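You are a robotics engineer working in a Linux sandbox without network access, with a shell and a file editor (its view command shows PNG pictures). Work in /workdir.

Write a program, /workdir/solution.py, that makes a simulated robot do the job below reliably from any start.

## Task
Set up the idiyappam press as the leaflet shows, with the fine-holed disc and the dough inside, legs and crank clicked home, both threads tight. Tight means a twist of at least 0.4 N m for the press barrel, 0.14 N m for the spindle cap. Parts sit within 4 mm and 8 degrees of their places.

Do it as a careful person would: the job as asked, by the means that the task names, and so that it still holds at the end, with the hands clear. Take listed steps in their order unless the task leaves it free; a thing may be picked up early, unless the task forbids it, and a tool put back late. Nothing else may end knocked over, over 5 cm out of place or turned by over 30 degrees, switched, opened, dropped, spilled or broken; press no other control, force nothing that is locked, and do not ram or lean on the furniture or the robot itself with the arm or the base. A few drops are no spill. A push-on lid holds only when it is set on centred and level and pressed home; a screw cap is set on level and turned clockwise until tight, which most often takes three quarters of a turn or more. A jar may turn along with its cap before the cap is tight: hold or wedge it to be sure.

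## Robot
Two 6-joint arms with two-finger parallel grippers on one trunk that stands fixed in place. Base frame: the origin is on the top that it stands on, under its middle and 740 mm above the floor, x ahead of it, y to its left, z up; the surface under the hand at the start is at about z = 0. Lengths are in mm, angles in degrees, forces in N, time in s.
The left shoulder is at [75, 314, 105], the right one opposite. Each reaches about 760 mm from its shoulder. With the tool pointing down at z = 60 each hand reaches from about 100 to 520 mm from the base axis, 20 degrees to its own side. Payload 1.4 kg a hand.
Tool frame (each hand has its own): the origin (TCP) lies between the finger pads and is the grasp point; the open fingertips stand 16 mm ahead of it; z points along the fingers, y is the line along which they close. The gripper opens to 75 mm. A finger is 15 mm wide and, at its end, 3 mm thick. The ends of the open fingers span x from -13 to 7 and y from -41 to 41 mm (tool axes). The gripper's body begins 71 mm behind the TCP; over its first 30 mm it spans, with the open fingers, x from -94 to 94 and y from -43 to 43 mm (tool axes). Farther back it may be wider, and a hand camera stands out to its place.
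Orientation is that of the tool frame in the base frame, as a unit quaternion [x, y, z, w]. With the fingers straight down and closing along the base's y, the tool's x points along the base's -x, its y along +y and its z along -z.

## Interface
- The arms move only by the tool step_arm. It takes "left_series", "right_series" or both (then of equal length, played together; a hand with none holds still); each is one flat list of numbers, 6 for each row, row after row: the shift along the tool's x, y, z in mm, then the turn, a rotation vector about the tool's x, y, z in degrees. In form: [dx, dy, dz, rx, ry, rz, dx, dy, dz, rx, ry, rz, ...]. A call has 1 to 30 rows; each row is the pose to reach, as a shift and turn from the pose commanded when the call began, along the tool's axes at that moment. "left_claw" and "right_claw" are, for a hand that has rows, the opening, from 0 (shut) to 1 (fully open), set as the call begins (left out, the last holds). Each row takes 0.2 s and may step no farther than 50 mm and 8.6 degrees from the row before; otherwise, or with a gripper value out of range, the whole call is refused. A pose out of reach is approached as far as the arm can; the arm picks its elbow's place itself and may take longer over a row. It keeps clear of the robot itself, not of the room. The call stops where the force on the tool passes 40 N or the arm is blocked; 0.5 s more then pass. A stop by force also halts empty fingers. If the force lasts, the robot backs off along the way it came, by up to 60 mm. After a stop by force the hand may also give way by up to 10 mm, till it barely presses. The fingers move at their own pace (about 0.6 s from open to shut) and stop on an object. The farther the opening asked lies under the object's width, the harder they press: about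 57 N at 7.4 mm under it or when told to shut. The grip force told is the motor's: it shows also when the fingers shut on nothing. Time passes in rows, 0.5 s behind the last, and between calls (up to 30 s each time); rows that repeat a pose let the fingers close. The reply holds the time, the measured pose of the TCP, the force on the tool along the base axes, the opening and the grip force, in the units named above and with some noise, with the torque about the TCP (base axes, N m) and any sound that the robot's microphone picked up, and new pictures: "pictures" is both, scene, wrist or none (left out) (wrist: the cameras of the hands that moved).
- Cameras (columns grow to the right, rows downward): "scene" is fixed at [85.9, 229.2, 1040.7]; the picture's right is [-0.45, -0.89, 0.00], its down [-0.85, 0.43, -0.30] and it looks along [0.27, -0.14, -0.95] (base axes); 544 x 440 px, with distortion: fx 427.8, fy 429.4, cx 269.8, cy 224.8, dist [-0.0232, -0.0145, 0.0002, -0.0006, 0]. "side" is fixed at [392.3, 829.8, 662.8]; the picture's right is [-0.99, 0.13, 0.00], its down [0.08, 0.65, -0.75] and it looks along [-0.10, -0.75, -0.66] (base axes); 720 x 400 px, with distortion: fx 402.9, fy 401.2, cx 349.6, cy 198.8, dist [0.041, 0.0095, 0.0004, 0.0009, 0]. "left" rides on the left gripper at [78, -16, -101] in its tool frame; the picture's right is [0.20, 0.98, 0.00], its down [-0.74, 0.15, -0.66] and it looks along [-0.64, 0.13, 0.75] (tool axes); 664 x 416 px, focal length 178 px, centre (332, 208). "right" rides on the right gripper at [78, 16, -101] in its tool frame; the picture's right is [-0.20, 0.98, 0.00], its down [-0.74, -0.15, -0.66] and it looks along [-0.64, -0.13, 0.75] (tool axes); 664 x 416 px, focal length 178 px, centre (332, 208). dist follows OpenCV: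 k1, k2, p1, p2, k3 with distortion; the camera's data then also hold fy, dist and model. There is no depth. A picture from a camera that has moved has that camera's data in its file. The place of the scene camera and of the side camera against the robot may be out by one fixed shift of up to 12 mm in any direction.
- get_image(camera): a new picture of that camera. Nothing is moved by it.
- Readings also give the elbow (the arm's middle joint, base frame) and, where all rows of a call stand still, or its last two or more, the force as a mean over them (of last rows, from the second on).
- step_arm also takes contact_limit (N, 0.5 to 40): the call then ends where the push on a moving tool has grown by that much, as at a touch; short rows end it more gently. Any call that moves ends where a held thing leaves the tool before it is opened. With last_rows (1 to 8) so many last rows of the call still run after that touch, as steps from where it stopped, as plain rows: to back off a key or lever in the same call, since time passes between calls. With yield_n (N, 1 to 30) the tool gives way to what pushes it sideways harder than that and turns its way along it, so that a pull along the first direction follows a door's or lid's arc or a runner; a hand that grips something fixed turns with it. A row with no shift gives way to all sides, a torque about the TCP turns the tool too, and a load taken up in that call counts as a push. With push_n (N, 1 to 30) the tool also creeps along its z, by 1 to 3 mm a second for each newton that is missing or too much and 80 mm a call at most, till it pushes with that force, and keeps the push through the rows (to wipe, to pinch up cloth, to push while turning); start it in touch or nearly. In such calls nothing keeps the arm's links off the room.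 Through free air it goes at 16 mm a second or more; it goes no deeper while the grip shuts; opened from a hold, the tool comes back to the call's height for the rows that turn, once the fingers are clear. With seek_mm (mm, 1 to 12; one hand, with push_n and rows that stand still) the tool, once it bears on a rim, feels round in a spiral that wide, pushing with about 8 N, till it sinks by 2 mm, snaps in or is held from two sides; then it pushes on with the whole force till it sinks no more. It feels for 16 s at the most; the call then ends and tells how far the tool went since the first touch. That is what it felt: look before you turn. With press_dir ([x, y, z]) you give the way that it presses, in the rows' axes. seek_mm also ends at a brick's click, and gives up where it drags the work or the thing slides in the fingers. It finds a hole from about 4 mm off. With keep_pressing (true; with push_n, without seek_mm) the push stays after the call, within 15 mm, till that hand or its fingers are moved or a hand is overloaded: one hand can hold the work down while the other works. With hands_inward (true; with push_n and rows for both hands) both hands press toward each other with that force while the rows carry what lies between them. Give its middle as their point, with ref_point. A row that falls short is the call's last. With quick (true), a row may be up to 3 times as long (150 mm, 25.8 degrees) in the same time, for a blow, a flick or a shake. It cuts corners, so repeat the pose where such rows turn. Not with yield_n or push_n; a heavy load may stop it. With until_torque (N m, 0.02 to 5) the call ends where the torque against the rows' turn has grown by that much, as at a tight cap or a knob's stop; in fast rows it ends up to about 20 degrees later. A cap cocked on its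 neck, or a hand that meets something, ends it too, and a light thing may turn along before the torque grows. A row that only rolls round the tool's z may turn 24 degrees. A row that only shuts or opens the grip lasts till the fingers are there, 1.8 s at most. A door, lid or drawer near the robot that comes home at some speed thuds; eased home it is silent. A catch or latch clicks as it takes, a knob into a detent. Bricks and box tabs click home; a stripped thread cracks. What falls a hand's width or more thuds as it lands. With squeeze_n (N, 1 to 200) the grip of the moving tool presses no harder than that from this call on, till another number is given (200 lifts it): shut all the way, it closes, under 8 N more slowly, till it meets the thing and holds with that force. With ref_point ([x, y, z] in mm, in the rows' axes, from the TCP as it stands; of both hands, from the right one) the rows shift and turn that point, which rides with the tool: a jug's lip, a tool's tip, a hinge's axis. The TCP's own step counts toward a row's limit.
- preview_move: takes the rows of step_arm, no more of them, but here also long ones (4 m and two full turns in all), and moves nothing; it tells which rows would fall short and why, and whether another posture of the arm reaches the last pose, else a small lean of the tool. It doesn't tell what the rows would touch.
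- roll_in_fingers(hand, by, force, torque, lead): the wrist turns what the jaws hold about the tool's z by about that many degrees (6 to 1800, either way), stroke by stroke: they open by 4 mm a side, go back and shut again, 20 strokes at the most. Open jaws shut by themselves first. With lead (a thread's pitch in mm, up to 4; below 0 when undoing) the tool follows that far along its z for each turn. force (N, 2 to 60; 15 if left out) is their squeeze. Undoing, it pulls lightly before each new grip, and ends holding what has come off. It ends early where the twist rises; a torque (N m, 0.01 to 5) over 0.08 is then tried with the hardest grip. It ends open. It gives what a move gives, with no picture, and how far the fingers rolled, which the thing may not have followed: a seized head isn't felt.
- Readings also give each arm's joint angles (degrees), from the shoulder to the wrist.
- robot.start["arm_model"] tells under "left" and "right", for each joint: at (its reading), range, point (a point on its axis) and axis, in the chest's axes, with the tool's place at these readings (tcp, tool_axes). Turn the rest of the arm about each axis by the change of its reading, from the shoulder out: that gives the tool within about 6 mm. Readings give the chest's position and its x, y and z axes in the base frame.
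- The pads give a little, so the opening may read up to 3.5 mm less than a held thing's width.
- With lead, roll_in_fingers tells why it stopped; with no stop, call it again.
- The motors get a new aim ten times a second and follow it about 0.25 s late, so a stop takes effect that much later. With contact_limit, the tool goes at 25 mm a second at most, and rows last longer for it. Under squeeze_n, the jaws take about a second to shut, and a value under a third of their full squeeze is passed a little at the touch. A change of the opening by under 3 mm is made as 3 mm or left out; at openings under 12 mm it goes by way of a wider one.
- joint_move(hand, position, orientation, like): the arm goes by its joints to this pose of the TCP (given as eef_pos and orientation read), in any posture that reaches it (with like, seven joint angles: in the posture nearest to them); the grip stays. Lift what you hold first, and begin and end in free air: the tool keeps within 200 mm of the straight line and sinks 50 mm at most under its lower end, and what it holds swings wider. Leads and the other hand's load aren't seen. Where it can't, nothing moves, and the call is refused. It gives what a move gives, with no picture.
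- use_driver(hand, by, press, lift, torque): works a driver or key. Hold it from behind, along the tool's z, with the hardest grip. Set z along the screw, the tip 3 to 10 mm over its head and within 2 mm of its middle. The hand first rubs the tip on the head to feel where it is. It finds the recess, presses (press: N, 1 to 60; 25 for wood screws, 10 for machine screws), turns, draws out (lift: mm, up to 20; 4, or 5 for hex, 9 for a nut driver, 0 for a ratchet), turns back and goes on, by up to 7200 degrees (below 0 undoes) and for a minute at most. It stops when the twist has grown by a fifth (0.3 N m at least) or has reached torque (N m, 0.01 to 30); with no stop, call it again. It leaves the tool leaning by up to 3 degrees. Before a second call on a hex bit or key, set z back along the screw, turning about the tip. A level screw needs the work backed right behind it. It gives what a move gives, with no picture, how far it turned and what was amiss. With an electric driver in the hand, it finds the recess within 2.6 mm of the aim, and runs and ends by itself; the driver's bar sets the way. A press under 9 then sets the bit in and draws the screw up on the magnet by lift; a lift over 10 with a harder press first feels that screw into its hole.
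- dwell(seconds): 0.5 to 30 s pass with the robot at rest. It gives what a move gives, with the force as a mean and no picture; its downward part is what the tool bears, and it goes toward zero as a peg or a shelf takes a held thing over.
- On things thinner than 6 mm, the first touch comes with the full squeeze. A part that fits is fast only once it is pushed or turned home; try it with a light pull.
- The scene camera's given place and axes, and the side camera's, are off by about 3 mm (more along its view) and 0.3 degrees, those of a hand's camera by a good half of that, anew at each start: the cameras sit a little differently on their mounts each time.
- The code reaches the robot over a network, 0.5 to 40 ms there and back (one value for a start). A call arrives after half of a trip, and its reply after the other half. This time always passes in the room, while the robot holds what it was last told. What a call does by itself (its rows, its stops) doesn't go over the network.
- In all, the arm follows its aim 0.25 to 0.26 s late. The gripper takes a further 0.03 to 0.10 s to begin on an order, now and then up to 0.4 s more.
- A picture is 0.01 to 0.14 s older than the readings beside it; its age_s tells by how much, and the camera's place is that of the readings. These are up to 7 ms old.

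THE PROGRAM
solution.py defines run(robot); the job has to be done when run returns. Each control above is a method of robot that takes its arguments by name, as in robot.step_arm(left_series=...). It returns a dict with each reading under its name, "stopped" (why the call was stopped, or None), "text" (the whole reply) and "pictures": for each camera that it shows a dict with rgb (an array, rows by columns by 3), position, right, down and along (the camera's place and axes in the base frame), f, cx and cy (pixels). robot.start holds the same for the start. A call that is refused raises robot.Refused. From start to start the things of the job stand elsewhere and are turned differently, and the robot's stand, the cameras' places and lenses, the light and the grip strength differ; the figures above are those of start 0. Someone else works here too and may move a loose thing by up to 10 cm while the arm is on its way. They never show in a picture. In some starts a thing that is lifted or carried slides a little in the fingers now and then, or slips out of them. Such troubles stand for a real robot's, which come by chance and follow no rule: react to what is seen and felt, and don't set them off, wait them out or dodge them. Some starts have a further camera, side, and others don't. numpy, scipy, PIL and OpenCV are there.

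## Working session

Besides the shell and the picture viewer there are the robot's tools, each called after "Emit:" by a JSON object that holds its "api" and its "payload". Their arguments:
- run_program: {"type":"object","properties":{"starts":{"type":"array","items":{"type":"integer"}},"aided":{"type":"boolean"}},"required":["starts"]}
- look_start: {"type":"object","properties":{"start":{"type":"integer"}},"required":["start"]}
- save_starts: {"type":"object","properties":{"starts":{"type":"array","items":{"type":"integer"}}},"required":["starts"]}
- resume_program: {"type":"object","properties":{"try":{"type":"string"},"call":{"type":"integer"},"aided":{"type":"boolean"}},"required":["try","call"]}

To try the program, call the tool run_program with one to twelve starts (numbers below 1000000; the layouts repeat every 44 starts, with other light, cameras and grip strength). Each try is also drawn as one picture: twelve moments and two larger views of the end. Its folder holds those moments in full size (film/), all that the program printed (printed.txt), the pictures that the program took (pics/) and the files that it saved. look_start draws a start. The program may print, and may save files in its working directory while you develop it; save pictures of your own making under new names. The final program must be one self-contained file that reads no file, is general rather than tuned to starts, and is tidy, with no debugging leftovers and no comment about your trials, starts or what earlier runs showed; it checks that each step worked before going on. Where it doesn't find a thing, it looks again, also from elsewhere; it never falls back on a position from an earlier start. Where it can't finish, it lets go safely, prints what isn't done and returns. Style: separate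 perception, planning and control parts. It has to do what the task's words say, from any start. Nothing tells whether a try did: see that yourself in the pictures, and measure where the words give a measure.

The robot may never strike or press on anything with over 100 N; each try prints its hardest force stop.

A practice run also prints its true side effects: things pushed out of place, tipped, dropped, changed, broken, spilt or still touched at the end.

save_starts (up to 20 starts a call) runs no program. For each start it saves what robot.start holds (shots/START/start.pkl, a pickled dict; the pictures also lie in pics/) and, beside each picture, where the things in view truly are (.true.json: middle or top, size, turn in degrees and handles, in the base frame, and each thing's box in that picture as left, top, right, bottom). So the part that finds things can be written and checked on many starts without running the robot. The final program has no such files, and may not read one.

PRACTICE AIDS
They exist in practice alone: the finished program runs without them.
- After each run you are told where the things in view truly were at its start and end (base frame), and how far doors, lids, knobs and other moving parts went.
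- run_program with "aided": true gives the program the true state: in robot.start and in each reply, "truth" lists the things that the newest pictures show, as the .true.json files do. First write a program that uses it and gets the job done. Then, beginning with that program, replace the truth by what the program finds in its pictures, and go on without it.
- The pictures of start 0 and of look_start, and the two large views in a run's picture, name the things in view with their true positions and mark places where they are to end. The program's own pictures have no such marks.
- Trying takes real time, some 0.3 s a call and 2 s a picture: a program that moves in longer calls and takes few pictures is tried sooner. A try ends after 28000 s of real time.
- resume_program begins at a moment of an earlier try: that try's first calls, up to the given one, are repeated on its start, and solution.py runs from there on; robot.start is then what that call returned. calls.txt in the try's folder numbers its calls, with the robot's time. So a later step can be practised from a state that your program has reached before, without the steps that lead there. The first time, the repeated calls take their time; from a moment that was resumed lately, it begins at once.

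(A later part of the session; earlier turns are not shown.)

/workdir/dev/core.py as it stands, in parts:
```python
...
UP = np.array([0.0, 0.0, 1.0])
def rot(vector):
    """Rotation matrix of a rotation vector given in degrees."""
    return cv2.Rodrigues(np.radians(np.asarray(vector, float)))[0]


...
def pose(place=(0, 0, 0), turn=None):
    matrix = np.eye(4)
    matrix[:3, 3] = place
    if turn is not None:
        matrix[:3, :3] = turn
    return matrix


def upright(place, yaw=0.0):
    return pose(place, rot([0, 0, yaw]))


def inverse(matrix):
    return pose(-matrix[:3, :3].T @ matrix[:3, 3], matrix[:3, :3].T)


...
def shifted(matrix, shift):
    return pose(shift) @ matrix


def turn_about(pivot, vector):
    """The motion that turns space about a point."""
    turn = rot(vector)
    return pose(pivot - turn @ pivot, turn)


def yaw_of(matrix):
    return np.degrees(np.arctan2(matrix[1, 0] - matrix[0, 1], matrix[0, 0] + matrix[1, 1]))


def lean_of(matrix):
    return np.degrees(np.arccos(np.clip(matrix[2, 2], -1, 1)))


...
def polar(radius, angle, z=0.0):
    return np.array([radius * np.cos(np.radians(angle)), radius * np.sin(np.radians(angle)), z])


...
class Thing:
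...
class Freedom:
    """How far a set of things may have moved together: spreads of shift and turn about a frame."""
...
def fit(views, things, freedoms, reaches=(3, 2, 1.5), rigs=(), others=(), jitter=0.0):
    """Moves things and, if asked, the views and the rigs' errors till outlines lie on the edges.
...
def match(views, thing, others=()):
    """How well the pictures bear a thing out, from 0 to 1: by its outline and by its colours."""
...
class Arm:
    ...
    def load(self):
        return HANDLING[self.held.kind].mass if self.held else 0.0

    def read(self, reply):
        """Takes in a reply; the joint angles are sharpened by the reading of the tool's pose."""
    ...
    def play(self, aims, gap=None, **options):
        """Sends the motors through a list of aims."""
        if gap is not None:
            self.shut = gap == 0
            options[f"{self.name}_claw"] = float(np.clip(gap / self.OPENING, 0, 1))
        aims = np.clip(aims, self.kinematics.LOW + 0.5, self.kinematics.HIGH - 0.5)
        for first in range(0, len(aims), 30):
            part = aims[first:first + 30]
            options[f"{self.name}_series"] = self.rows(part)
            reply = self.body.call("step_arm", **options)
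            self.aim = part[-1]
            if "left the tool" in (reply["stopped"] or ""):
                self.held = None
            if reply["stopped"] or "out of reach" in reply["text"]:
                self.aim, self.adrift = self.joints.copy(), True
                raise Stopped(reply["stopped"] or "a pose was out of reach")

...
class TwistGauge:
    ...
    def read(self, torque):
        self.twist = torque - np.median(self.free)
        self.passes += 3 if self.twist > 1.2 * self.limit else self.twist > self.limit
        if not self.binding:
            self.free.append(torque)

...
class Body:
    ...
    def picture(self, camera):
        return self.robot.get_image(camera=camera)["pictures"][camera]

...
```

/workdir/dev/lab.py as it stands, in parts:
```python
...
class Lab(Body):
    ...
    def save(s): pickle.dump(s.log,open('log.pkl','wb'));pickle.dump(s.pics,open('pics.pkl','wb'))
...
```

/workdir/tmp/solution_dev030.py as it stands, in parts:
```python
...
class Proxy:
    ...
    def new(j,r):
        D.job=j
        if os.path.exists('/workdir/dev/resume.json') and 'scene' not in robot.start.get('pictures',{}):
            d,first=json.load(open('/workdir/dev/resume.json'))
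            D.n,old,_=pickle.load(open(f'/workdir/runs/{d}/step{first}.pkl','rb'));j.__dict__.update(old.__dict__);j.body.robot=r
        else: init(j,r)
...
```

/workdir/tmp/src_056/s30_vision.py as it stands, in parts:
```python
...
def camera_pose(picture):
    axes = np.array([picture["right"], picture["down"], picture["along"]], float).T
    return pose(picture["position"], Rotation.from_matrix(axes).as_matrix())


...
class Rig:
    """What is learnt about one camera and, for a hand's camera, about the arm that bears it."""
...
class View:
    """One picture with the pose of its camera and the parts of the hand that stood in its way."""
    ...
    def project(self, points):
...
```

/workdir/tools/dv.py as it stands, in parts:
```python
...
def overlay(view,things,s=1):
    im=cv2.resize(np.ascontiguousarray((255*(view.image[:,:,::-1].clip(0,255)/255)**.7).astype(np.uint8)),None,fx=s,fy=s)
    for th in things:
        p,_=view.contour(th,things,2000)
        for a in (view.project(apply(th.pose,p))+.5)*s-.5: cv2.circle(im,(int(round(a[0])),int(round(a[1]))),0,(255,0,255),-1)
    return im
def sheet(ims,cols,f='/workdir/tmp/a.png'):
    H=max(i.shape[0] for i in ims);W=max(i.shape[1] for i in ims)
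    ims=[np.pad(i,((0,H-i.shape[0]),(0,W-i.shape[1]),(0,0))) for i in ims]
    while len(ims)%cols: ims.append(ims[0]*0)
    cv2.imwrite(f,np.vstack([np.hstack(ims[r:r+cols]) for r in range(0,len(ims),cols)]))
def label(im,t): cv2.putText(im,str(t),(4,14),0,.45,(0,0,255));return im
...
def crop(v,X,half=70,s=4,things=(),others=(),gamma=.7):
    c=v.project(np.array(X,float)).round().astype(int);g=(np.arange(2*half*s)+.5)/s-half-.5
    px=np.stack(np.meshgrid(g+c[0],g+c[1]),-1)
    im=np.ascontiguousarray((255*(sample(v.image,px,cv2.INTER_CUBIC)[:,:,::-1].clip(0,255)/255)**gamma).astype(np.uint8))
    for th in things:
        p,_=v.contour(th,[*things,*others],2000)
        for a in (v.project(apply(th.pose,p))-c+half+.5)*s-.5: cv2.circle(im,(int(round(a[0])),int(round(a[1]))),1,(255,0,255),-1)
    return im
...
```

```bash
cd /workdir; export OMP_NUM_THREADS=1; python - <<'E'
from PIL import Image, ImageDraw
import json
names=['500_left','515_left','518_left','525_left','562_left']
im=Image.new('RGB',(3*560,2*560))
for i,n in enumerate(names):
    p=Image.open(f'runs/057_start954/pics/{n}.png').convert('RGB').crop((232,50,432,250)).resize((560,560),Image.LANCZOS)
    ImageDraw.Draw(p).text((4,4),n,fill=(255,0,0))
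    im.paste(p,((i%3)*560,(i//3)*560))
    print(n,json.load(open(f'runs/057_start954/pics/{n}.json')))
p=Image.open('runs/057_start954/film/11_1592s.png').convert('RGB');print(p.size)
im.paste(p.resize((560,int(560*p.size[1]/p.size[0]))),(1120,560))
im.save('tmp/a.png')
E
sed -n 440,494p runs/057_start954/calls.txt | tr '\n' ';' | sed 's/step_arm/S/g;s/get_image/IMG/g'; sed -n 186,200p src/s20_models.py; sed -n 275,330p src/s20_models.py
```

```text
500_left {'position': [227.5, 184.5, 303.2], 'right': [0.2878, 0.9534, -0.0904], 'down': [0.5266, -0.0787, 0.8465], 'along': [0.7999, -0.2913, -0.5247], 'f': 177.5, 'cx': 332.0, 'cy': 208.0, 'age_s': 0.033}
515_left {'position': [217.7, 187.3, 277.4], 'right': [0.3094, 0.9418, -0.131], 'down': [0.362, 0.0107, 0.9321], 'along': [0.8793, -0.3359, -0.3376], 'f': 177.5, 'cx': 332.0, 'cy': 208.0, 'age_s': 0.041}
518_left {'position': [211.6, 191.9, 266.1], 'right': [0.3038, 0.9435, -0.1323], 'down': [0.358, 0.0157, 0.9336], 'along': [0.8829, -0.331, -0.333], 'f': 177.5, 'cx': 332.0, 'cy': 208.0, 'age_s': 0.043}
525_left {'position': [212.1, 193.3, 281.2], 'right': [0.3059, 0.9415, -0.142], 'down': [0.333, 0.0339, 0.9423], 'along': [0.892, -0.3355, -0.3031], 'f': 177.5, 'cx': 332.0, 'cy': 208.0, 'age_s': 0.023}
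562_left {'position': [222.7, 185.3, 294.9], 'right': [0.2908, 0.9515, -0.1011], 'down': [0.4809, -0.054, 0.8751], 'along': [0.8271, -0.3032, -0.4732], 'f': 177.5, 'cx': 332.0, 'cy': 208.0, 'age_s': 0.028}
(640, 400)
440 698.3 s IMG;441 699.6 s S;442 700.7 s S;443 702.4 s S;444 704.2 s S;445 708.9 s S;446 708.9 s IMG;447 710.3 s S;448 711.2 s S;449 711.2 s IMG;450 712.6 s S;451 713.5 s S;452 714.4 s S;453 715.4 s S;454 716.3 s S;455 718.0 s S;456 719.4 s S;457 719.4 s IMG;458 726.3 s S;459 727.6 s S;460 727.6 s IMG;461 729.0 s S;462 730.1 s S;463 731.8 s S;464 733.1 s S;465 733.1 s IMG;466 734.3 s S;467 735.4 s S;468 737.1 s S;469 738.9 s S;470 744.4 s S;471 744.4 s IMG;472 746.0 s S;473 746.9 s S;474 746.9 s IMG;475 748.5 s S;476 749.4 s S;477 750.9 s S;478 752.0 s S;479 753.8 s S;480 754.9 s S;481 754.9 s IMG;482 757.1 s S;483 762.0 s S;484 766.4 s S;485 766.4 s IMG;486 769.1 s S;487 769.1 s IMG;488 773.2 s S;489 773.2 s IMG;490 780.8 s S;491 782.9 s S;492 782.9 s IMG;493 789.7 s S;494 789.7 s IMG;                     Prism(7.3, 32, 65.5, "dark", frame=pose((0, 0, 52), rot([0, 90, 0])),
                           edges="top sides")], [(0, 0, 79.2, 20.7)], period=360),
    "dough": Shape([Prism(19.1, 3.5, 51, "pale")]),
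    "squeezed dough": Shape([Prism(15.5, 3.5, 51, "pale", [(3.6, 0), (-3.6, 0)])]),
    "piston": Shape([Prism(20, 0, 8.5, "yellow", edges="top crease"),
                     Prism(6.3, 8.5, 23.2, "yellow", edges="top sides")]),
    "cap": Shape([Prism(29, 0, 14, "yellow", edges="top crease"),
                  Prism(10.6, 16, 24, "yellow", edges="foot sides"), Prism(5, 24, 54, edges="sides"),
                  Prism(8, 54, 57.5, edges="top foot"), Prism(4.2, 57.5, 69, edges="top sides")]),
    "crank": Shape([Prism(9.15, 12, 36, "red", [(56, 0)], edges="top sides"),
                    Prism(10.5, 0, 16, "pale", edges="top crease sides"),
                    Prism(5.5, 0, 3, None, [(10, 0), (56, 0)], edges="top")], period=360),
}


@dataclass(frozen=True)
class Fall:
    """How a part lies when it has fallen over, and how it is gripped to be stood up."""

    lean: float                # of its axis from upright
    rights_itself: float       # the lean at which it may be let go
    heights: tuple             # of grips along its axis; the first serves to stand it up
    grip: dict                 # what else differs from its usual handling
    rolls: tuple = (0,)        # about its axis, at which it rests
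    props: tuple = (0,)        # further leans, with one end propped up on something


FALLS = {
    "leg": Fall(92, 0, (68, 50, 34), dict(opening=30, parting=34), props=(0, 12, -12)),
    "barrel": Fall(90, 6, (72, 32, 14), dict(opening=64), (75, -75)),
    "dough": Fall(90, 10, (34, 20), dict(opening=52, parting=55)),
    "piston": Fall(133, 57, (4,), dict(width=39, opening=54, parting=62)),
    "cap": Fall(114, 30, (9,), dict(opening=72)),
    "crank": Fall(90, 12, (26,), dict(width=18, opening=34, offset=56), (90, -90)),
}


def resting(kind, yaw, lean, roll):
    """The pose of a leaning part that has its middle over the origin and rests at height zero."""
    turn = Rotation.from_euler("ZYZ", (yaw, lean, roll), degrees=True).as_matrix()
    corners = np.vstack([solid.hull.corners for solid in SHAPES[kind].solids]) @ turn.T
    return pose(-np.r_[(corners.min(0) + corners.max(0))[:2] / 2, corners[:, 2].min()], turn)


def finger_hull(side, grown):
    """A shut finger in the tool frame, on the +y or the -y side."""
    corners = [(7, 16.5, 3), (-8, 16.5, 3), (11, -57, 30), (-62, -35, 20), (-92, -57, 30)]
    return Hull([(x, side * y, z) for x, z, thick in corners for y in (0, thick)], grown)


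FINGERS = {(side, grown): finger_hull(side, grown) for side in (1, -1) for grown in (0, 2)}
PALM = [Hull([(x, y, z) for x in (-94, 11) for y in (-48, 48) for z in (-57, -88)], grown=2.0),
        Hull([polar(31, a, z) - (44, 0, 0) for a in range(0, 360, 30) for z in (-88, -215)])]
CAMERA_STALKS = {side: Hull([(-20, y, z) for y in (-20, 20) for z in (-98, -120)]
                            + [(x, side * y, z) for x, z in ((85, -90), (104, -109), (85, -128))
                               for y in (2, 32)]) for side in (1, -1)}
TIP = np.array([-1.0, 0.0, 10.0])          # the point of the tool that is set on a part's axis
TIP_DEPTH = 8.0                            # how far the fingers reach below it


def gripper_hulls(gap, grown=0):
    """The fingers and the palm in the tool frame."""
    return ([(FINGERS[side, grown], pose((0, side * gap / 2, 0))) for side in (1, -1)]
            + [(hull, np.eye(4)) for hull in PALM])
```

View /workdir/tmp/a.png

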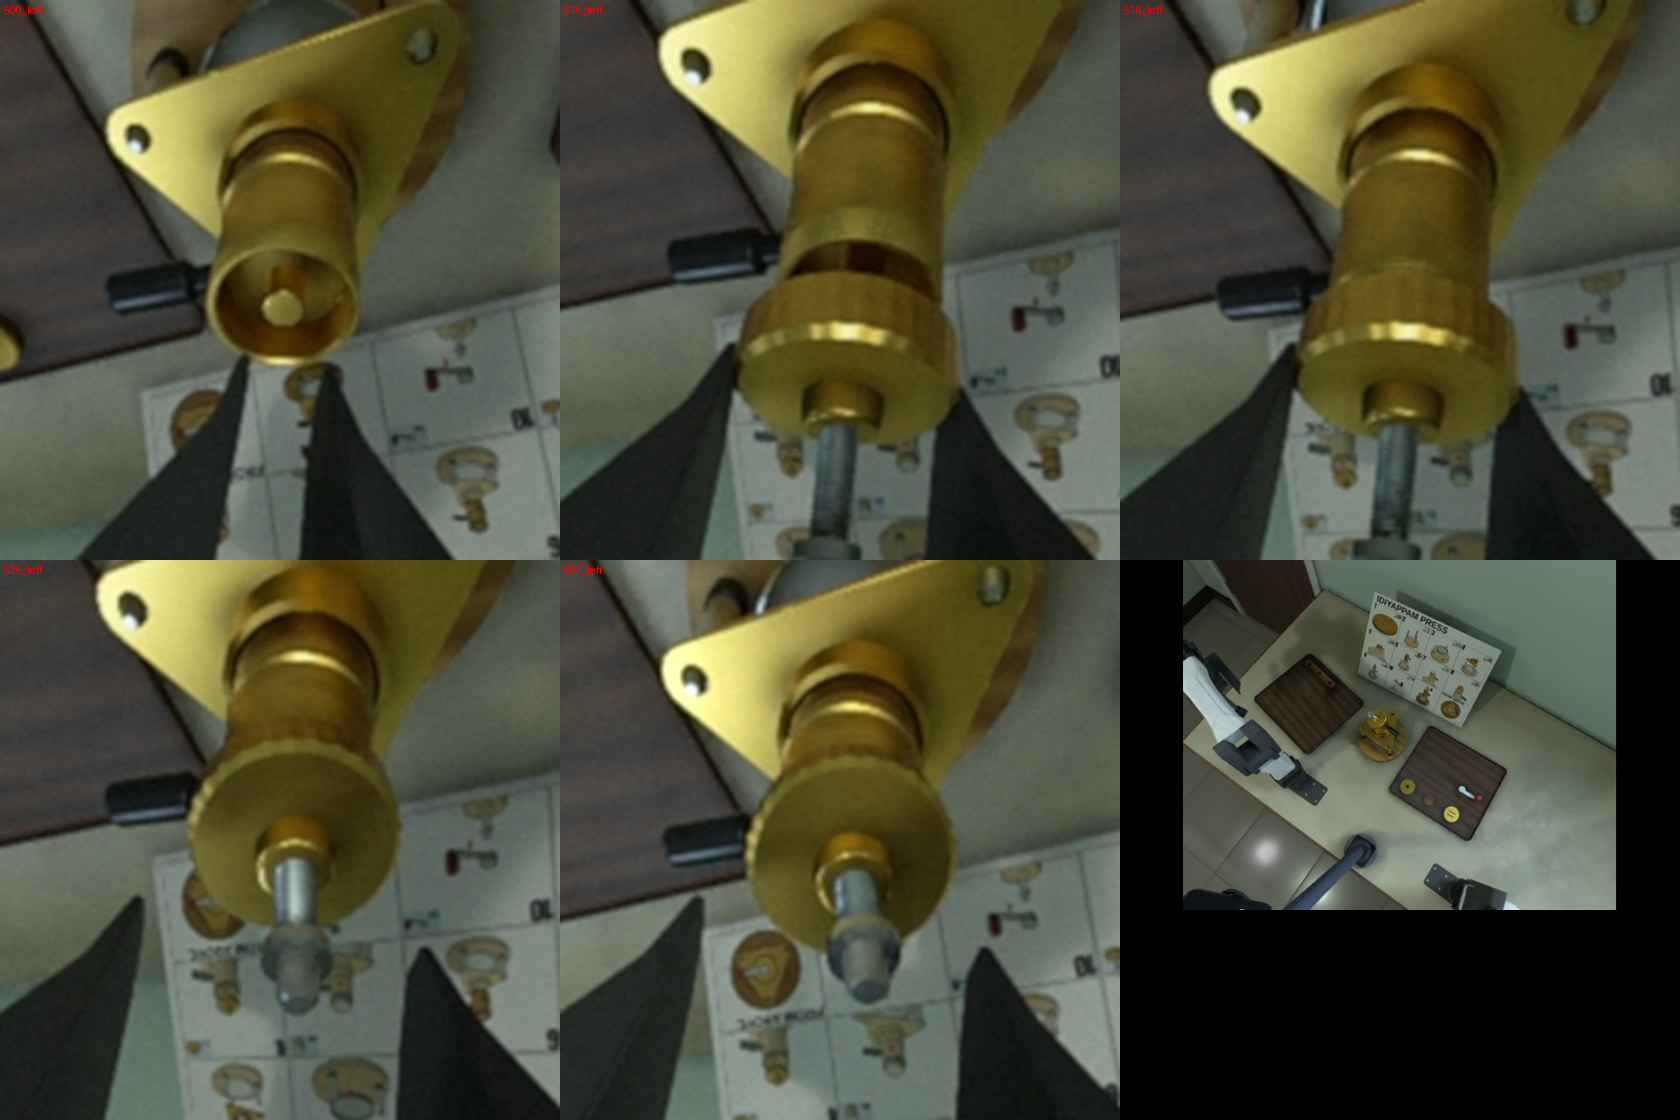

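```bash
cd /workdir; export OMP_NUM_THREADS=1; python tools/build.py >/dev/null; cat tools/dv.py | head -70; grep -n "^def \|^class \|    def " src/s30_vision.py; sed -n '/^def fit(/,/^def best_fit/p' src/s30_vision.py; sed -n '/^class Thing/,/^def /p' src/s20_models.py
```

```text
"""dev helpers on top of core"""
import sys,pickle,json,glob,time
sys.path.insert(0,'/workdir/dev');sys.path.insert(0,'/workdir/tools')
from core import *
np.set_printoptions(precision=2,suppress=True,linewidth=200)
NAMES={'round press board':'board','noodle dish':'dish','three-cornered bracket':'bracket','rice dough roll':'dough','brass piston':'piston','press leg':'leg','press barrel':'barrel','spindle cap':'cap','press crank':'crank','dark tray':'tray','fine-holed disc':'disc','slotted disc':'disc','star-holed disc':'disc'}
def from_truth(T):
    out=[]
    for t in T:
        if t['name'] not in NAMES: continue
        k=NAMES[t['name']];P=upright([*t['centre'][:2],t['foot_top_z'][0]],t['yaw'])
        P=P@pose([{'barrel':-21.5,'crank':-27}.get(k,0),-15.5*(k=='bracket'),0])
        th=Thing(k,P);th.name=t['name'];out.append(th)
    return out
def virtual(view,X,half=60,s=6,things=(),others=(),gamma=.7,up=UP):
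    c=view.eye;X=np.array(X,float);z=X-c;D=norm(z);z=z/D
    x=np.cross(z,up);x/=norm(x);y=np.cross(z,x)
    n=int(half*s);g=(np.arange(2*n)-n)/s;u,v=np.meshgrid(g,g)
    im=sample(view.image,view.project(X+u[...,None]*x+v[...,None]*y),cv2.INTER_CUBIC)[:,:,::-1]
    im=np.ascontiguousarray((255*(im.clip(0,255)/255)**gamma).astype(np.uint8))
    for th in things:
        p,_=view.contour(th,[*things,*others],2000);w=apply(th.pose,p)-c
        for a in np.c_[w@x,w@y]/(w@z)[:,None]*D*s+n: cv2.circle(im,(int(round(a[0])),int(round(a[1]))),1 if s>3 else 0,(255,0,255),-1)
    return im
def overlay(view,things,s=1):
    im=cv2.resize(np.ascontiguousarray((255*(view.image[:,:,::-1].clip(0,255)/255)**.7).astype(np.uint8)),None,fx=s,fy=s)
    for th in things:
        p,_=view.contour(th,things,2000)
        for a in (view.project(apply(th.pose,p))+.5)*s-.5: cv2.circle(im,(int(round(a[0])),int(round(a[1]))),0,(255,0,255),-1)
    return im
def sheet(ims,cols,f='/workdir/tmp/a.png'):
    H=max(i.shape[0] for i in ims);W=max(i.shape[1] for i in ims)
    ims=[np.pad(i,((0,H-i.shape[0]),(0,W-i.shape[1]),(0,0))) for i in ims]
    while len(ims)%cols: ims.append(ims[0]*0)
    cv2.imwrite(f,np.vstack([np.hstack(ims[r:r+cols]) for r in range(0,len(ims),cols)]))
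def label(im,t): cv2.putText(im,str(t),(4,14),0,.45,(0,0,255));return im
KIN={'left':Kinematics([60,300,105]),'right':Kinematics([60,-300,105])}
def oldviews(run,lenses,tags=None):
    import kin
    log,pics=pickle.load(open(run+'/log.pkl','rb'));V=[]
    for p in pics:
        h=p['cam']
        if h not in KIN or (tags and p['tag'] not in tags): continue
        st=p['state'];K=KIN[h];T=pose(st[h+'_eef_pos'],Rotation.from_quat(st[h+'_orientation']).as_matrix())
        if h not in lenses: lenses[h]=Rig(inverse(T)@camera_pose(p),K)
        L=lenses[h];q=(K.joints(T)+kin.canon(h,st[h+'_joint angles']))/2
        drag=np.tanh((kin.ik(h,*p['cmd'][h])-q)/.15)
        v=View(p,L,q+L.bend(q,drag));v.own_hulls=gripper_hulls(np.eye(4),st[h+'_finger_gap']);v.h=h;v.tag=p['tag'];V.append(v)
    return V
def survey(s,run='020'):
    D=pickle.load(open(f'/workdir/runs/{run}_start{s}/survey.pkl','rb'));V=[];T=[];rigs={}
    for d in D:
        if d['h']=='scene': v=View(d['pic'],Rig(camera_pose(d['pic'])))
        else:
            if d['h'] not in rigs: rigs[d['h']]=Rig(d['rig'].mount,KIN[d['h']])
            v=View(d['pic'],rigs[d['h']],d['links'],gripper_hulls(d['gap'],2))
        v.h=d['h'];v.gap=d.get('gap');V.append(v)
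        for t in d['truth']:
            if not any(o['name']==t['name'] and o['centre']==t['centre'] for o in T): T.append(t)
    return V,rigs,from_truth(T)
def loadview(d,n):
    """rebuild a hand's view of a run, with the things as they were believed before the fit"""
    s=pickle.load(open(f'/workdir/runs/{d}/views/{n}.pkl','rb'))
    num=lambda x:int(x.split('/')[-1].split('_')[0].split('.')[0])
    P=sorted([x for h in('left','right') for x in glob.glob(f"/workdir/runs/{d}/pics/*_{h}.png")],key=num);N=sorted(map(num,glob.glob(f'/workdir/runs/{d}/views/*')))
    f=P[N.index(n)-len(N)]
    pic=dict(rgb=cv2.imread(f)[:,:,::-1],f=s['f'][0],fy=s['f'][1],cx=s['c'][0]+.5,cy=s['c'][1]+.5,dist=s['dist'])
    rig=Rig(s['mount'],KIN[s['arm']]);rig.errors[:]=s['errors'];rig.table_tints=s['tints']
    v=View(pic,rig,s['links'],gripper_hulls(s['gap'],2));v.jitter=s['trim'].copy();v.update()
    T=[Thing(k,p.copy()) for k,p in s['things']];B=Bench.__new__(Bench)
5:def camera_pose(picture):
10:def sample(image, pixels, mode=cv2.INTER_LINEAR):
20:def tints(rgb):
26:def thinned(source, count):
32:class Rig:
40:    def __init__(self, mount, kinematics=None):
46:    def bend(self, q, drag=0.0, load=0.0):
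50:    def foot(self):
53:    def camera(self):
56:    def chain(self, q):
62:    def learn_table(self, views, points):
69:def twists_about(pivot, axes):
74:class View:
79:    def __init__(self, picture, rig, joints=None, own_hulls=()):
90:    def update(self):
102:    def project(self, points):
114:    def inside(self, pixels, border=4):
117:    def visible(self, points, things=()):
127:    def outline(self, shape, frame):
132:    def contour(self, thing, things, count=70):
139:    def normals(self, points, tangents):
145:    def nearest_edges(self, pixels, normals, reach):
163:    def distinctness(slope, colours):
166:    def leverage(self, points, normals):
173:    def map(self, name):
180:    def open_sight(self):
188:    def evidence(self, colour):
197:    def edge_maps(self, slack):
211:    def look_up(self, maps, channels, points):
219:class Freedom:
222:    def __init__(self, things, spread, frame=None):
227:    def twists(self):
230:    def move(self, step):
238:def on_table(thing, shift, yaw):
245:def fit(views, things, freedoms, reaches=(3, 2, 1.5), rigs=(), others=(), jitter=0.0):
290:def best_fit(views, things, trial, options, enough=np.inf):
292:    def state():
295:    def restore(poses, jitters):
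313:def match(views, thing, others=()):
def fit(views, things, freedoms, reaches=(3, 2, 1.5), rigs=(), others=(), jitter=0.0):
    """Moves things and, if asked, the views and the rigs' errors till outlines lie on the edges.

    Reaches are the search ranges in pixels of the successive rounds; others only hide things.
    """
    loose = views if jitter else []
    spreads = ([free.spread for free in freedoms] + [JITTER * jitter] * len(loose)
               + [rig.spread for rig in rigs])
    bounds = np.cumsum([0] + [len(spread) for spread in spreads])
    slot = {owner: np.arange(bounds[i], bounds[i + 1])
            for i, owner in enumerate([*freedoms, *loose, *rigs])}
    prior = np.concatenate(spreads) ** -2.0
    for reach in reaches:
        pairs = [(view, thing, *view.contour(thing, [*things, *others]))
                 for view in views for thing in things]
        for _ in range(3):
            value = np.concatenate([free.value for free in freedoms] + [view.jitter for view in loose]
                                   + [rig.errors for rig in rigs])
            matrix, gradient = np.diag(prior), -prior * value
            for view, thing, points, tangents in pairs:
                blocks = [(free, free.twists()) for free in freedoms if thing in free.things]
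                blocks += [(view, -view.twists[:, :6])] * (view in loose)
                blocks += [(view.rig, -view.twists)] * (view.rig in rigs)
                if len(points) < 6 or not blocks:
                    continue
                points = apply(thing.pose, points)
                pixels, normals = view.normals(points, tangents @ thing.pose[:3, :3].T)
                offset, clear = view.nearest_edges(pixels, normals, reach)
                weight = clear / (1 + (offset / (0.35 * reach)) ** 2)
                weight *= min(1.0, 40 / len(points)) / (0.3 * reach) ** 2
                rows = view.leverage(points, normals) @ np.hstack([twists for _, twists in blocks])
                index = np.concatenate([slot[owner] for owner, _ in blocks])
                matrix[np.ix_(index, index)] += rows.T @ (rows * weight[:, None])
                gradient[index] += rows.T @ (weight * offset)
            step = np.linalg.solve(matrix, gradient)
            for free in freedoms:
                free.move(step[slot[free]])
            for rig in rigs:
                rig.errors += step[slot[rig]]
            for view in loose:
                view.jitter += step[slot[view]]
            for view in views:
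                view.update()


def best_fit(views, things, trial, options, enough=np.inf):
class Thing:
    kind: str
    pose: np.ndarray

    @property
    def shape(self):
        return SHAPES["lying leg" if self.kind == "leg" and self.fallen else self.kind]

    @property
    def place(self):
        return self.pose[:3, 3].copy()

    @property
    def fallen(self):
        return lean_of(self.pose) > 45

    def hulls(self):
        if self.kind == "tray":
            return []
        return [(solid.hull, self.pose) for solid in self.shape.solids]

    def skin(self):
        if self.kind == "tray":
            solid = self.shape.solids[0]
            core, normal = solid.outline(6.0)
            return apply(self.pose, core + normal * (solid.radius - 3) + solid.z1 * UP)
        return apply(self.pose, np.vstack([solid.skin for solid in self.shape.solids]))

    def overlaps(self, other):
        """Whether the two would take up the same room."""
        return any((hull.distance(apply(inverse(frame), b.skin())) < 1).mean() > 0.15
                   for a, b in ((self, other), (other, self)) for hull, frame in a.hulls())


@dataclass(frozen=True)
class Handling:
    """How a part is gripped, and the heights of its foot over the table as it goes in."""

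    height: float              # of the tool's tip over the foot
    width: float               # between the shut fingers
    opening: float             # of the fingers as they come
    parting: float             # of the fingers as they leave
    mass: float                # kg
    entry: float               # where it first meets the press
    inside: float              # below which it is safe to let it go
    let_go: float              # where the fingers part
    home: float                # where it ends
    push: int = 0              # the most that it is pushed with
    squeeze: float = 200.0
    offset: float = 0.0        # of the grip from the axis
    flare: float = 0.0         # of the wall that is gripped


HANDLING = {
    "leg": Handling(68, 13, 40, 36, 0.10, 20, 15, 7, 7, push=20),
    "dish": Handling(14, 2.5, 25, 14, 0.06, 101, 32, 20, 20, push=3, offset=48, flare=9),
    "bracket": Handling(16, 57.3, 75, 75, 0.40, 101, 96, 90, 90, push=8),
    "disc": Handling(5, 45.6, 62, 58, 0.05, 113, 119, 114.5, 95),
    "barrel": Handling(72, 47, 68, 68, 0.30, 111, 108, 105, 99, push=12),
    "dough": Handling(46, 31.5, 55, 48, 0.07, 179, 160, 149, 99, squeeze=4),
    "piston": Handling(19, 12, 30, 20, 0.13, 179, 174, 164, 153, push=6),
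    "cap": Handling(11.5, 57.3, 75, 75, 0.20, 179, 178, 175, 169, push=8),
    "crank": Handling(13, 20.5, 42, 40, 0.06, 239, 234, 227, 227, push=27),
}
LEG_PIN = collections.namedtuple("Pin", "height width")(83.0, 10.0)    # of its root, over the leg's foot
CLICKING = ("leg", "crank")
UNGUIDED = {"dish": 4.0, "disc": 1.6}      # parts that nothing centres, and how far off they may be let go

Thread = collections.namedtuple("Thread", "twist push")    # N m to be felt; N that hold the press still
THREADS = {"barrel": Thread(0.46, 18.0), "cap": Thread(0.25, 8.0)}
PITCH = 2.0


@dataclass(frozen=True)
class Fall:
    """How a part lies when it has fallen over, and how it is gripped to be stood up."""

    lean: float                # of its axis from upright
    rights_itself: float       # the lean at which it may be let go
    heights: tuple             # of grips along its axis; the first serves to stand it up
    grip: dict                 # what else differs from its usual handling
    rolls: tuple = (0,)        # about its axis, at which it rests
    props: tuple = (0,)        # further leans, with one end propped up on something


FALLS = {
    "leg": Fall(92, 0, (68, 50, 34), dict(opening=30, parting=34), props=(0, 12, -12)),
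    "barrel": Fall(90, 6, (72, 32, 14), dict(opening=64), (75, -75)),
    "dough": Fall(90, 10, (34, 20), dict(opening=52, parting=55)),
    "piston": Fall(133, 57, (4,), dict(width=39, opening=54, parting=62)),
    "cap": Fall(114, 30, (9,), dict(opening=72)),
    "crank": Fall(90, 12, (26,), dict(width=18, opening=34, offset=56), (90, -90)),
}


def resting(kind, yaw, lean, roll):
```

```bash
cd /workdir; sed -n '/^ABOVE_ENTRY/,$p' src/s60_plan.py
```

```text
ABOVE_ENTRY = 15.0         # over the press before a part goes in
STROKE = 96.0              # of the hand as it screws
UNLIKE_LEAFLET = 20.0      # effort that it is worth to have a handle point as the leaflet shows
FAR_TILT = 40.0            # from which on few grasps are possible, so that they are sought more finely
TILTS = [*np.arange(4, FAR_TILT, 3), *np.arange(FAR_TILT, 77, 1.5)]    # of the fingers, from straight down


@dataclass(frozen=True)
class Grasp:
    """Which arm takes a part, and how."""

    arm: object
    how: Handling
    heading: float
    tilt: float
    side: int = 1
    raised: float = 0.0        # of the tip, to keep the fingers off the table

    def tool(self, foot, turned=0.0):
        """The tool's pose when the part's foot is at a place and the part is turned by an angle."""
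        how, heading = self.how, self.heading + turned
        point = foot + polar(self.side * how.offset, heading + 90, how.height)
        return (turn_about(point, polar(-self.side * how.flare, heading))
                @ tool_at(point, heading, self.tilt))

    def on(self, part, rise=0.0):
        """The tool's pose at a height over its grip on a part; it leans with one that stands aslant."""
        point = apply(part.pose, self.how.height * UP) + (self.raised + rise) * UP
        lean = np.degrees(np.cross(UP, part.pose[:3, 2])) * (not part.fallen)
        return turn_about(point, lean) @ self.tool(point - self.how.height * UP)


def effort(arm, space, tool, gap, rise, push=0.0):
    """How awkward it is to come down by a height to a pose and to push there; inf if impossible."""
    low, high = arm.motors(tool), arm.motors(shifted(tool, rise * UP))
    lead = arm.lead(low, TIP, -push * UP)
    spare = min(arm.kinematics.margin(q) for q in (low, high, low + lead))
    hulls, fingertips = hand_hulls(arm, gap), apply(tool, TIP)[2] - TIP_DEPTH
    if spare < 2.5 or min(apply(tool, hull.corners)[:, 2].min() for hull, _ in hulls[2:]) < 12:
        return np.inf
    room = min(space.clearance(shifted(tool, height * UP), hulls, fingertips + 1)
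               for height in np.linspace(0, rise, 3))
    if room < 2:
        return np.inf
    return (2 * max(0, 12 - room) + 0.08 * abs(low[5]) + 0.4 * max(0, -40 - low[2])
            + max(0, 6 - spare) + 2 * max(0, abs(lead).max() - 15) + 25 * space.missed(tool))


def headings(arm, place, tilt):
    return radial(arm, place) + np.arange(-90, 91, 15 if tilt < FAR_TILT else 5)


def obstacles(bench, part):
    """What the hand must miss as it takes a part: all else, and the crank's own knob."""
    space = Space.around(bench, part)
    return space.plus(part) if part.kind == "crank" else space


def lift_of(bench, part):
    """How far a part has to be lifted straight up to be free."""
    return max(HOVER, bench.on_board(part) * (HANDLING[part.kind].entry + ABOVE_ENTRY - part.place[2]))


def standing_grasps(arms, bench, part):
    """All grasps of a standing part, the steepest first."""
    how = HANDLING[part.kind]
    shortfall = 0.0 if bench.on_stand(part) else max(TIP_DEPTH - 1.5 - how.height, 0.0)
    return [Grasp(arm, how, heading, tilt, side, shortfall)
            for tilt, arm, side in itertools.product(TILTS, arms, (1, -1)[:1 + bool(how.offset)])
            for heading in headings(arm, part.place, tilt)]


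def plan_transfer(arms, bench, part, goal):
    """The best grasp for taking a part to a goal and the angle that it is turned by on the way, or None."""
    how, space, lift = HANDLING[part.kind], obstacles(bench, part), lift_of(bench, part)
    foot = goal[:3, 3] * (1, 1, 0) + how.let_go * UP
    rise, period = how.entry + ABOVE_ENTRY - how.let_go, part.shape.period

    @functools.cache
    def placing(grasp):
        return effort(grasp.arm, space, grasp.tool(foot), how.parting, rise, how.push)

    least, best = np.inf, None
    for grasp in standing_grasps(arms, bench, part):
        if grasp.tilt >= least:
            break
        taking = grasp.tilt + effort(grasp.arm, space, grasp.on(part), how.opening, lift)
        if taking >= least or space.pinched(grasp.on(part), how):
            continue
        ends = []
        if period:
            turn = yaw_of(goal) - yaw_of(part.pose)
            ends += [(wrap(grasp.heading + turn + k), 0) for k in np.arange(0, 360, period)]
        if part.kind != "bracket":
            ends += [(end, UNLIKE_LEAFLET * bool(period)) for end in headings(grasp.arm, foot, grasp.tilt)]
        for end, penalty in ends:
            cost = taking + penalty + placing(replace(grasp, heading=end))
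            if cost < least:
                least, best = cost, (grasp, wrap(end - grasp.heading))
    return best


def plan_regrip(arms, bench, part, push, stroke=0.0):
    """The best grasp for pushing a part of the press, or for turning it by a stroke."""
    how, space = HANDLING[part.kind], obstacles(bench, part)
    best = np.inf, None
    for tilt, arm in itertools.product(TILTS, arms):
        if tilt >= best[0]:
            break
        for heading in headings(arm, part.place, tilt) + stroke / 2:
            grasp = Grasp(arm, how, heading, tilt)
            cost = tilt + max(effort(arm, space, grasp.tool(part.place, turned), how.opening, rise, push)
                              for turned, rise in ((0, 25), (-stroke / 2, 0), (-stroke - 12, 0)))
            best = min(best, (cost, grasp), key=lambda entry: entry[0])
    if best[1] is None:
        raise Setback(f"no arm can get hold of the {part.kind}")
    return best[1]


def cheapest(options, cost):
    """Those options that are possible at all, by growing cost."""
    costs = [cost(option) for option in options]
    return [options[i] for i in np.argsort(costs, kind="stable") if costs[i] < np.inf]


def fallen_grasps(arms, space, part, leans, heights):
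    """Grasps of a fallen part with the fingers leaning toward its foot, the easiest first."""
    def cost(grasp):
        return (effort(grasp.arm, with_part, grasp.on(part), grasp.how.opening, HOVER)
                + 0.5 * abs(grasps[grasp] - leans[0]))

    with_part, grasps = space.plus(part), {}
    lowest_tip = part.skin()[:, 2].min() + TIP_DEPTH + 2.5
    for arm, lean, height, way in itertools.product(arms, leans, heights, (1, -1)):
        how = replace(HANDLING[part.kind], height=height, **FALLS[part.kind].grip)
        heading = bearing(-way * part.pose[:3, 2])
        side = np.sign(part.pose[:3, 0] @ polar(1, heading + 90))
        shortfall = max(lowest_tip - apply(part.pose, height * UP)[2], 0)
        grasps[Grasp(arm, how, heading, way * lean, side, shortfall)] = lean
    return cheapest([grasp for grasp in grasps if not space.pinched(grasp.on(part), grasp.how)], cost)


def set_downs(arms, bench, space, part, lean):
    """Poses with a lean in which a part may be left; a leg stands only in its hole."""
    if part.kind == "leg" and lean == 0:
        return [bench.goal("leg") @ turn for turn in yaws(360, 20)]
    roll = bearing((-part.pose[2, 0], part.pose[2, 1]))
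    spots = [spot for spot in bench.bare_spots()
             if all(norm((spot - arm.kinematics.base)[:2]) > CLOSEST_REACH for arm in arms)]
    poses = [shifted(resting(part.kind, yaw, lean, roll), spot)
             for yaw in range(0, 360, 20) for spot in spots]
    return [end for end in poses if space.clearance(end, Thing(part.kind, np.eye(4)).hulls(), 0.5) > 22]


def easiest_ends(bench, space, grasp, part, poses):
    """The part in those poses that a grasp can bring it to, the easiest first."""
    def cost(end):
        around = space.plus(end) if part.fallen else space
        return effort(grasp.arm, around, end.pose @ hold, grasp.how.parting, HOVER,
                      grasp.how.push * bench.on_board(end))

    hold = inverse(part.pose) @ grasp.on(part)
    return cheapest([Thing(part.kind, end) for end in poses], cost)


def plan_relay(arms, bench, part):
    """A grasp for a standing part that cannot go straight in, and a handier pose to bring it to."""
    def cost(grasp):
        return grasp.tilt + effort(grasp.arm, space, grasp.on(part), grasp.how.opening, 10)

    space = obstacles(bench, part)
    poses = set_downs(arms, bench, space, part, 0)
    free = [grasp for grasp in standing_grasps(arms, bench, part)
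            if not space.pinched(grasp.on(part), grasp.how)]
    for grasp in cheapest(free, cost)[:8]:
        if ends := easiest_ends(bench, space, grasp, part, poses):
            return grasp, ends[0]
    raise Setback(f"no arm can bring the {part.kind} to its place")


def plan_righting(arms, bench, part):
    """A grasp for a fallen part, and a pose to bring it to: standing, or else lying handier."""
    fall, space = FALLS[part.kind], Space.around(bench, part)
    steep = range(42, 26, -3), fall.heights[:1]
    anyhow = sorted(range(-42, 43, 6), key=abs), fall.heights
    ways = [(steep, fall.rights_itself), (anyhow, fall.lean)]
    propped = len(fall.props) > 1 and abs(lean_of(part.pose) - fall.lean) > 4
    for grips, lean in reversed(ways) if propped else ways:
        poses = set_downs(arms, bench, space, part, lean)
        for grasp in fallen_grasps(arms, space, part, *grips)[:8]:
            for end in easiest_ends(bench, space, grasp, part, poses):
                if grips is steep or len(fallen_grasps(arms, space, end, *steep)) > 3:
                    return grasp, end
    raise Setback(f"no arm can stand the {part.kind} up")
```

```bash
cd /workdir; export OMP_NUM_THREADS=1; cat > tmp/c954.py <<'E'
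import sys;sys.path.insert(0,'tmp')
from jb import *
def view(n):
    d=json.load(open(f'runs/057_start954/pics/{n}_left.json'));d['rgb']=cv2.imread(f'runs/057_start954/pics/{n}_left.png')[:,:,::-1]
    v=View(d,Rig(camera_pose(d)));return v
E
python - <<'E'
import sys;sys.path.insert(0,'tmp')
from c954 import *
print(open('src/s30_vision.py').read().split('class View:')[1][:1500])
for n in (500,515,518,525,562):
    v=view(n)
    # barrel axis guess along the ray through the barrel's mouth
    print(n,v.eye,v.project(np.array([[330,152,179.],[330,152,101.]])))
E
sed -n '/^def best_fit/,$p' src/s30_vision.py; sed -n '/^class Freedom/,/^def fit/p' src/s30_vision.py; grep -n '"bracket": Shape' -A10 src/s20_models.py
```

```text
    """One picture with the pose of its camera and the parts of the hand that stood in its way."""

    DIRECTIONS = 8

    def __init__(self, picture, rig, joints=None, own_hulls=()):
        self.rig, self.joints, self.own_hulls = rig, joints, list(own_hulls)
        self.jitter = np.zeros(6)
        self.image = cv2.GaussianBlur(picture["rgb"].astype(np.float32), (0, 0), 0.6)
        self.size = np.array(self.image.shape[1::-1])
        self.focal = np.array([picture["f"], picture.get("fy", picture["f"])])
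        self.centre = np.array([picture["cx"], picture["cy"]]) - 0.5
        self.dist = picture.get("dist")
        self.maps = {}
        self.update()

    def update(self):
        """Works out the camera's pose, and how it moves with each unknown of the rig."""
        self.twists = np.zeros((6, 18))
        self.tool = np.eye(4)
        if self.joints is not None:
            points, axes, self.tool = self.rig.chain(self.joints + self.jitter)
            self.twists[:, :6] = np.radians(np.c_[np.cross(points, axes), axes].T)
            self.twists[:, 12:] = twists_about(points[0], np.eye(3))
        self.pose = self.tool @ self.rig.camera()
        self.eye = self.pose[:3, 3]
        self.twists[:, 6:12] = twists_about(self.eye, self.pose[:3, :3].T)

    def project(self, points):
        local = (points - self.eye) @ self.pose[:3, :3]
        flat = local[..., :2] / np.maximum(local[..., 2:], 1e-3)
        if self.dist is not None:
            k1, k2, p1, p2, k3 
500 [227.5 184.5 303.2] [[342.55 152.42]
 [346.6  104.51]]
515 [217.7 187.3 277.4] [[349.27 144.01]
 [357.18  77.99]]
518 [211.6 191.9 266.1] [[343.41 159.66]
 [352.23  92.02]]
525 [212.1 193.3 281.2] [[345.33 138.33]
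 [354.77  72.62]]
562 [222.7 185.3 294.9] [[344.49 152.03]
 [349.32  99.21]]
def best_fit(views, things, trial, options, enough=np.inf):
    """Runs a trial fit for each option, all from the same state; keeps the best, and gives its match."""
    def state():
        return [thing.pose for thing in things], [view.jitter.copy() for view in views]

    def restore(poses, jitters):
        for thing, old in zip(things, poses):
            thing.pose = old
        for view, jitter in zip(views, jitters):
            view.jitter[:] = jitter
            view.update()

    start = state()
    best = -1.0, start
    for option in options:
        restore(*start)
        best = max(best, (trial(option), state()), key=lambda entry: entry[0])
        if best[0] > enough:
            break
    restore(*best[1])
    return best[0]


def match(views, thing, others=()):
    """How well the pictures bear a thing out, from 0 to 1: by its outline and by its colours."""
    edges, colours = [np.zeros(6)], []
    for view in views:
        points, tangents = view.contour(thing, others)
        if len(points) >= 8:
            pixels, normals = view.normals(apply(thing.pose, points), tangents @ thing.pose[:3, :3].T)
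            offset, clear = view.nearest_edges(pixels, normals, 1.5)
            edges.append(clear * np.exp(-0.5 * (offset / 0.7) ** 2))
        for solid in thing.shape.solids:
            if solid.colour:
                points = apply(thing.pose, solid.surface(16))
                seen = view.visible(points, set(others) - {thing})
                colours.append(sample(view.map(solid.colour), view.project(points))[seen] / 255)
    colours = np.concatenate(colours)
    return float(np.concatenate(edges).mean() * (0.3 + 0.7 * (colours.sum() + 1) / (len(colours) + 2)))
class Freedom:
    """How far a set of things may have moved together: spreads of shift and turn about a frame."""

    def __init__(self, things, spread, frame=None):
        self.things, self.spread = list(things), np.maximum(np.array(spread, float), 1e-3)
        self.frame = pose(self.things[0].place) if frame is None else frame
        self.value = np.zeros(6)

    def twists(self):
        return twists_about(self.frame[:3, 3], self.frame[:3, :3].T)

    def move(self, step):
        motion = self.frame @ pose(step[:3], rot(step[3:])) @ inverse(self.frame)
        for thing in self.things:
            thing.pose = motion @ thing.pose
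        self.frame = shifted(self.frame, self.frame[:3, :3] @ step[:3])
        self.value += step


def on_table(thing, shift, yaw):
    return Freedom([thing], (shift, shift, 0, 0, 0, yaw if thing.fallen or thing.shape.period else 0))


JITTER = np.array([0.10, 0.06, 0.06, 0.10, 0.10, 0.10])        # joint errors that no model explains


def fit(views, things, freedoms, reaches=(3, 2, 1.5), rigs=(), others=(), jitter=0.0):
181:    "bracket": Shape([Prism(12, 0, 4.5, "yellow", LEG_SPOTS, edges="top crease"),
182-                      Prism(29, 4.5, 21, "yellow", edges="top crease sides", bore=26)],
183-                     [(x, y, 4.5, 4.8) for x, y, _ in LEG_SPOTS] + [(0, 0, 21, 26)], period=120),
184-    "disc": Shape([Prism(23.85, 0, 4, "yellow", edges="top crease")]),
185-    "barrel": Shape([Prism(24, 0, 78.7, "yellow", edges="top sides", bore=20.7),
186-                     Prism(7.3, 32, 65.5, "dark", frame=pose((0, 0, 52), rot([0, 90, 0])),
187-                           edges="top sides")], [(0, 0, 79.2, 20.7)], period=360),
188-    "dough": Shape([Prism(19.1, 3.5, 51, "pale")]),
189-    "squeezed dough": Shape([Prism(15.5, 3.5, 51, "pale", [(3.6, 0), (-3.6, 0)])]),
190-    "piston": Shape([Prism(20, 0, 8.5, "yellow", edges="top crease"),
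191-                     Prism(6.3, 8.5, 23.2, "yellow", edges="top sides")]),
```

```bash
cd /workdir; export OMP_NUM_THREADS=1; cat >> tmp/c954.py <<'E'
def press(v):
    best=(-1,None)
    for yaw in range(0,120,10):
      for dx in (-10,0,10):
       for dy in (0,15,30):
        br=Thing('bracket',upright((330+dx,152+dy,90),yaw));ba=Thing('barrel',upright((330+dx,152+dy,99),70))
        T=[br,ba]
        fit([v],T,[Freedom(T,(8,8,8,3,3,6))],(12,8,5,3,2))
        q=match([v],br,T)+match([v],ba,T)
        if q>best[0]: best=(q,T)
    return best
E
time python - <<'E'
import sys;sys.path.insert(0,'tmp')
from c954 import *
ims=[];R={}
for n in (500,515,518,525,562):
    v=view(n);q,T=press(v);br,ba=T
    fit([v],[ba],[Freedom([ba],(0,0,0,0,0,10),ba.pose)],(8,5,3),others=T)
    fit([v],T,[Freedom(T,(8,8,8,3,3,6))],(3,2,1.5))
    out=f'{n} {q:.2f} {ba.place} lean {lean_of(ba.pose):.1f} yaw {yaw_of(br.pose):.0f}'
    if n>500:
        best=(-1,None)
        for h in ((194,184) if n<520 else (175,)):
          for dx in (-6,0,6):
            for lean in ([0] if n<520 else [0,-10,-20,-30]):
                c=Thing('cap',ba.pose@pose((0,0,h-99)));c.pose=shifted(turn_about(c.place,polar(lean,70))@c.pose,polar(dx,-20))
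                fit([v],[c],[Freedom([c],(5,5,5,8,8,0))],(8,5,3,2,1.5),others=T)
                m=match([v],c,T)
                if m>best[0]: best=(m,c)
        c=best[1];rel=inverse(ba.pose)@c.pose;Rz=rot([0,0,yaw_of(ba.pose)+20])
        out+=f' cap {best[0]:.2f} rel(fwd,left,z) {Rz@rel[:3,3]+99*UP} axis {np.degrees(Rz@rel[:3,2])[:2]}'
        T=T+[c]
    R[n]=T
    print(out);ims.append(label(overlay(v,T,3)[150:750,696:1296].copy(),n))
pickle.dump({n:[(t.kind,t.pose) for t in T] for n,T in R.items()},open('tmp/c954.pkl','wb'))
sheet(ims,3)
E
```

```text
Traceback (most recent call last):
  File "<stdin>", line 5, in <module>
  File "/workdir/tmp/c954.py", line 14, in press
    q=match([v],br,T)+match([v],ba,T)
      ~~~~~^^^^^^^^^^
  File "/workdir/dev/core.py", line 826, in match
    colours.append(sample(view.map(solid.colour), view.project(points))[seen] / 255)
                          ~~~~~~~~^^^^^^^^^^^^^^
  File "/workdir/dev/core.py", line 676, in map
    values = self.open_sight() if name == "open" else self.evidence(name)
                                                      ~~~~~~~~~~~~~^^^^^^
  File "/workdir/dev/core.py", line 689, in evidence
    bright, yellow, red = np.moveaxis(tints(self.image) - self.rig.table_tints, -1, 0)
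                                      ~~~~~~~~~~~~~~~~~~^~~~~~~~~~~~~~~~~~~~~~
TypeError: unsupported operand type(s) for -: 'float' and 'NoneType'

real	0m0.380s
user	0m0.368s
sys	0m0.012s
```

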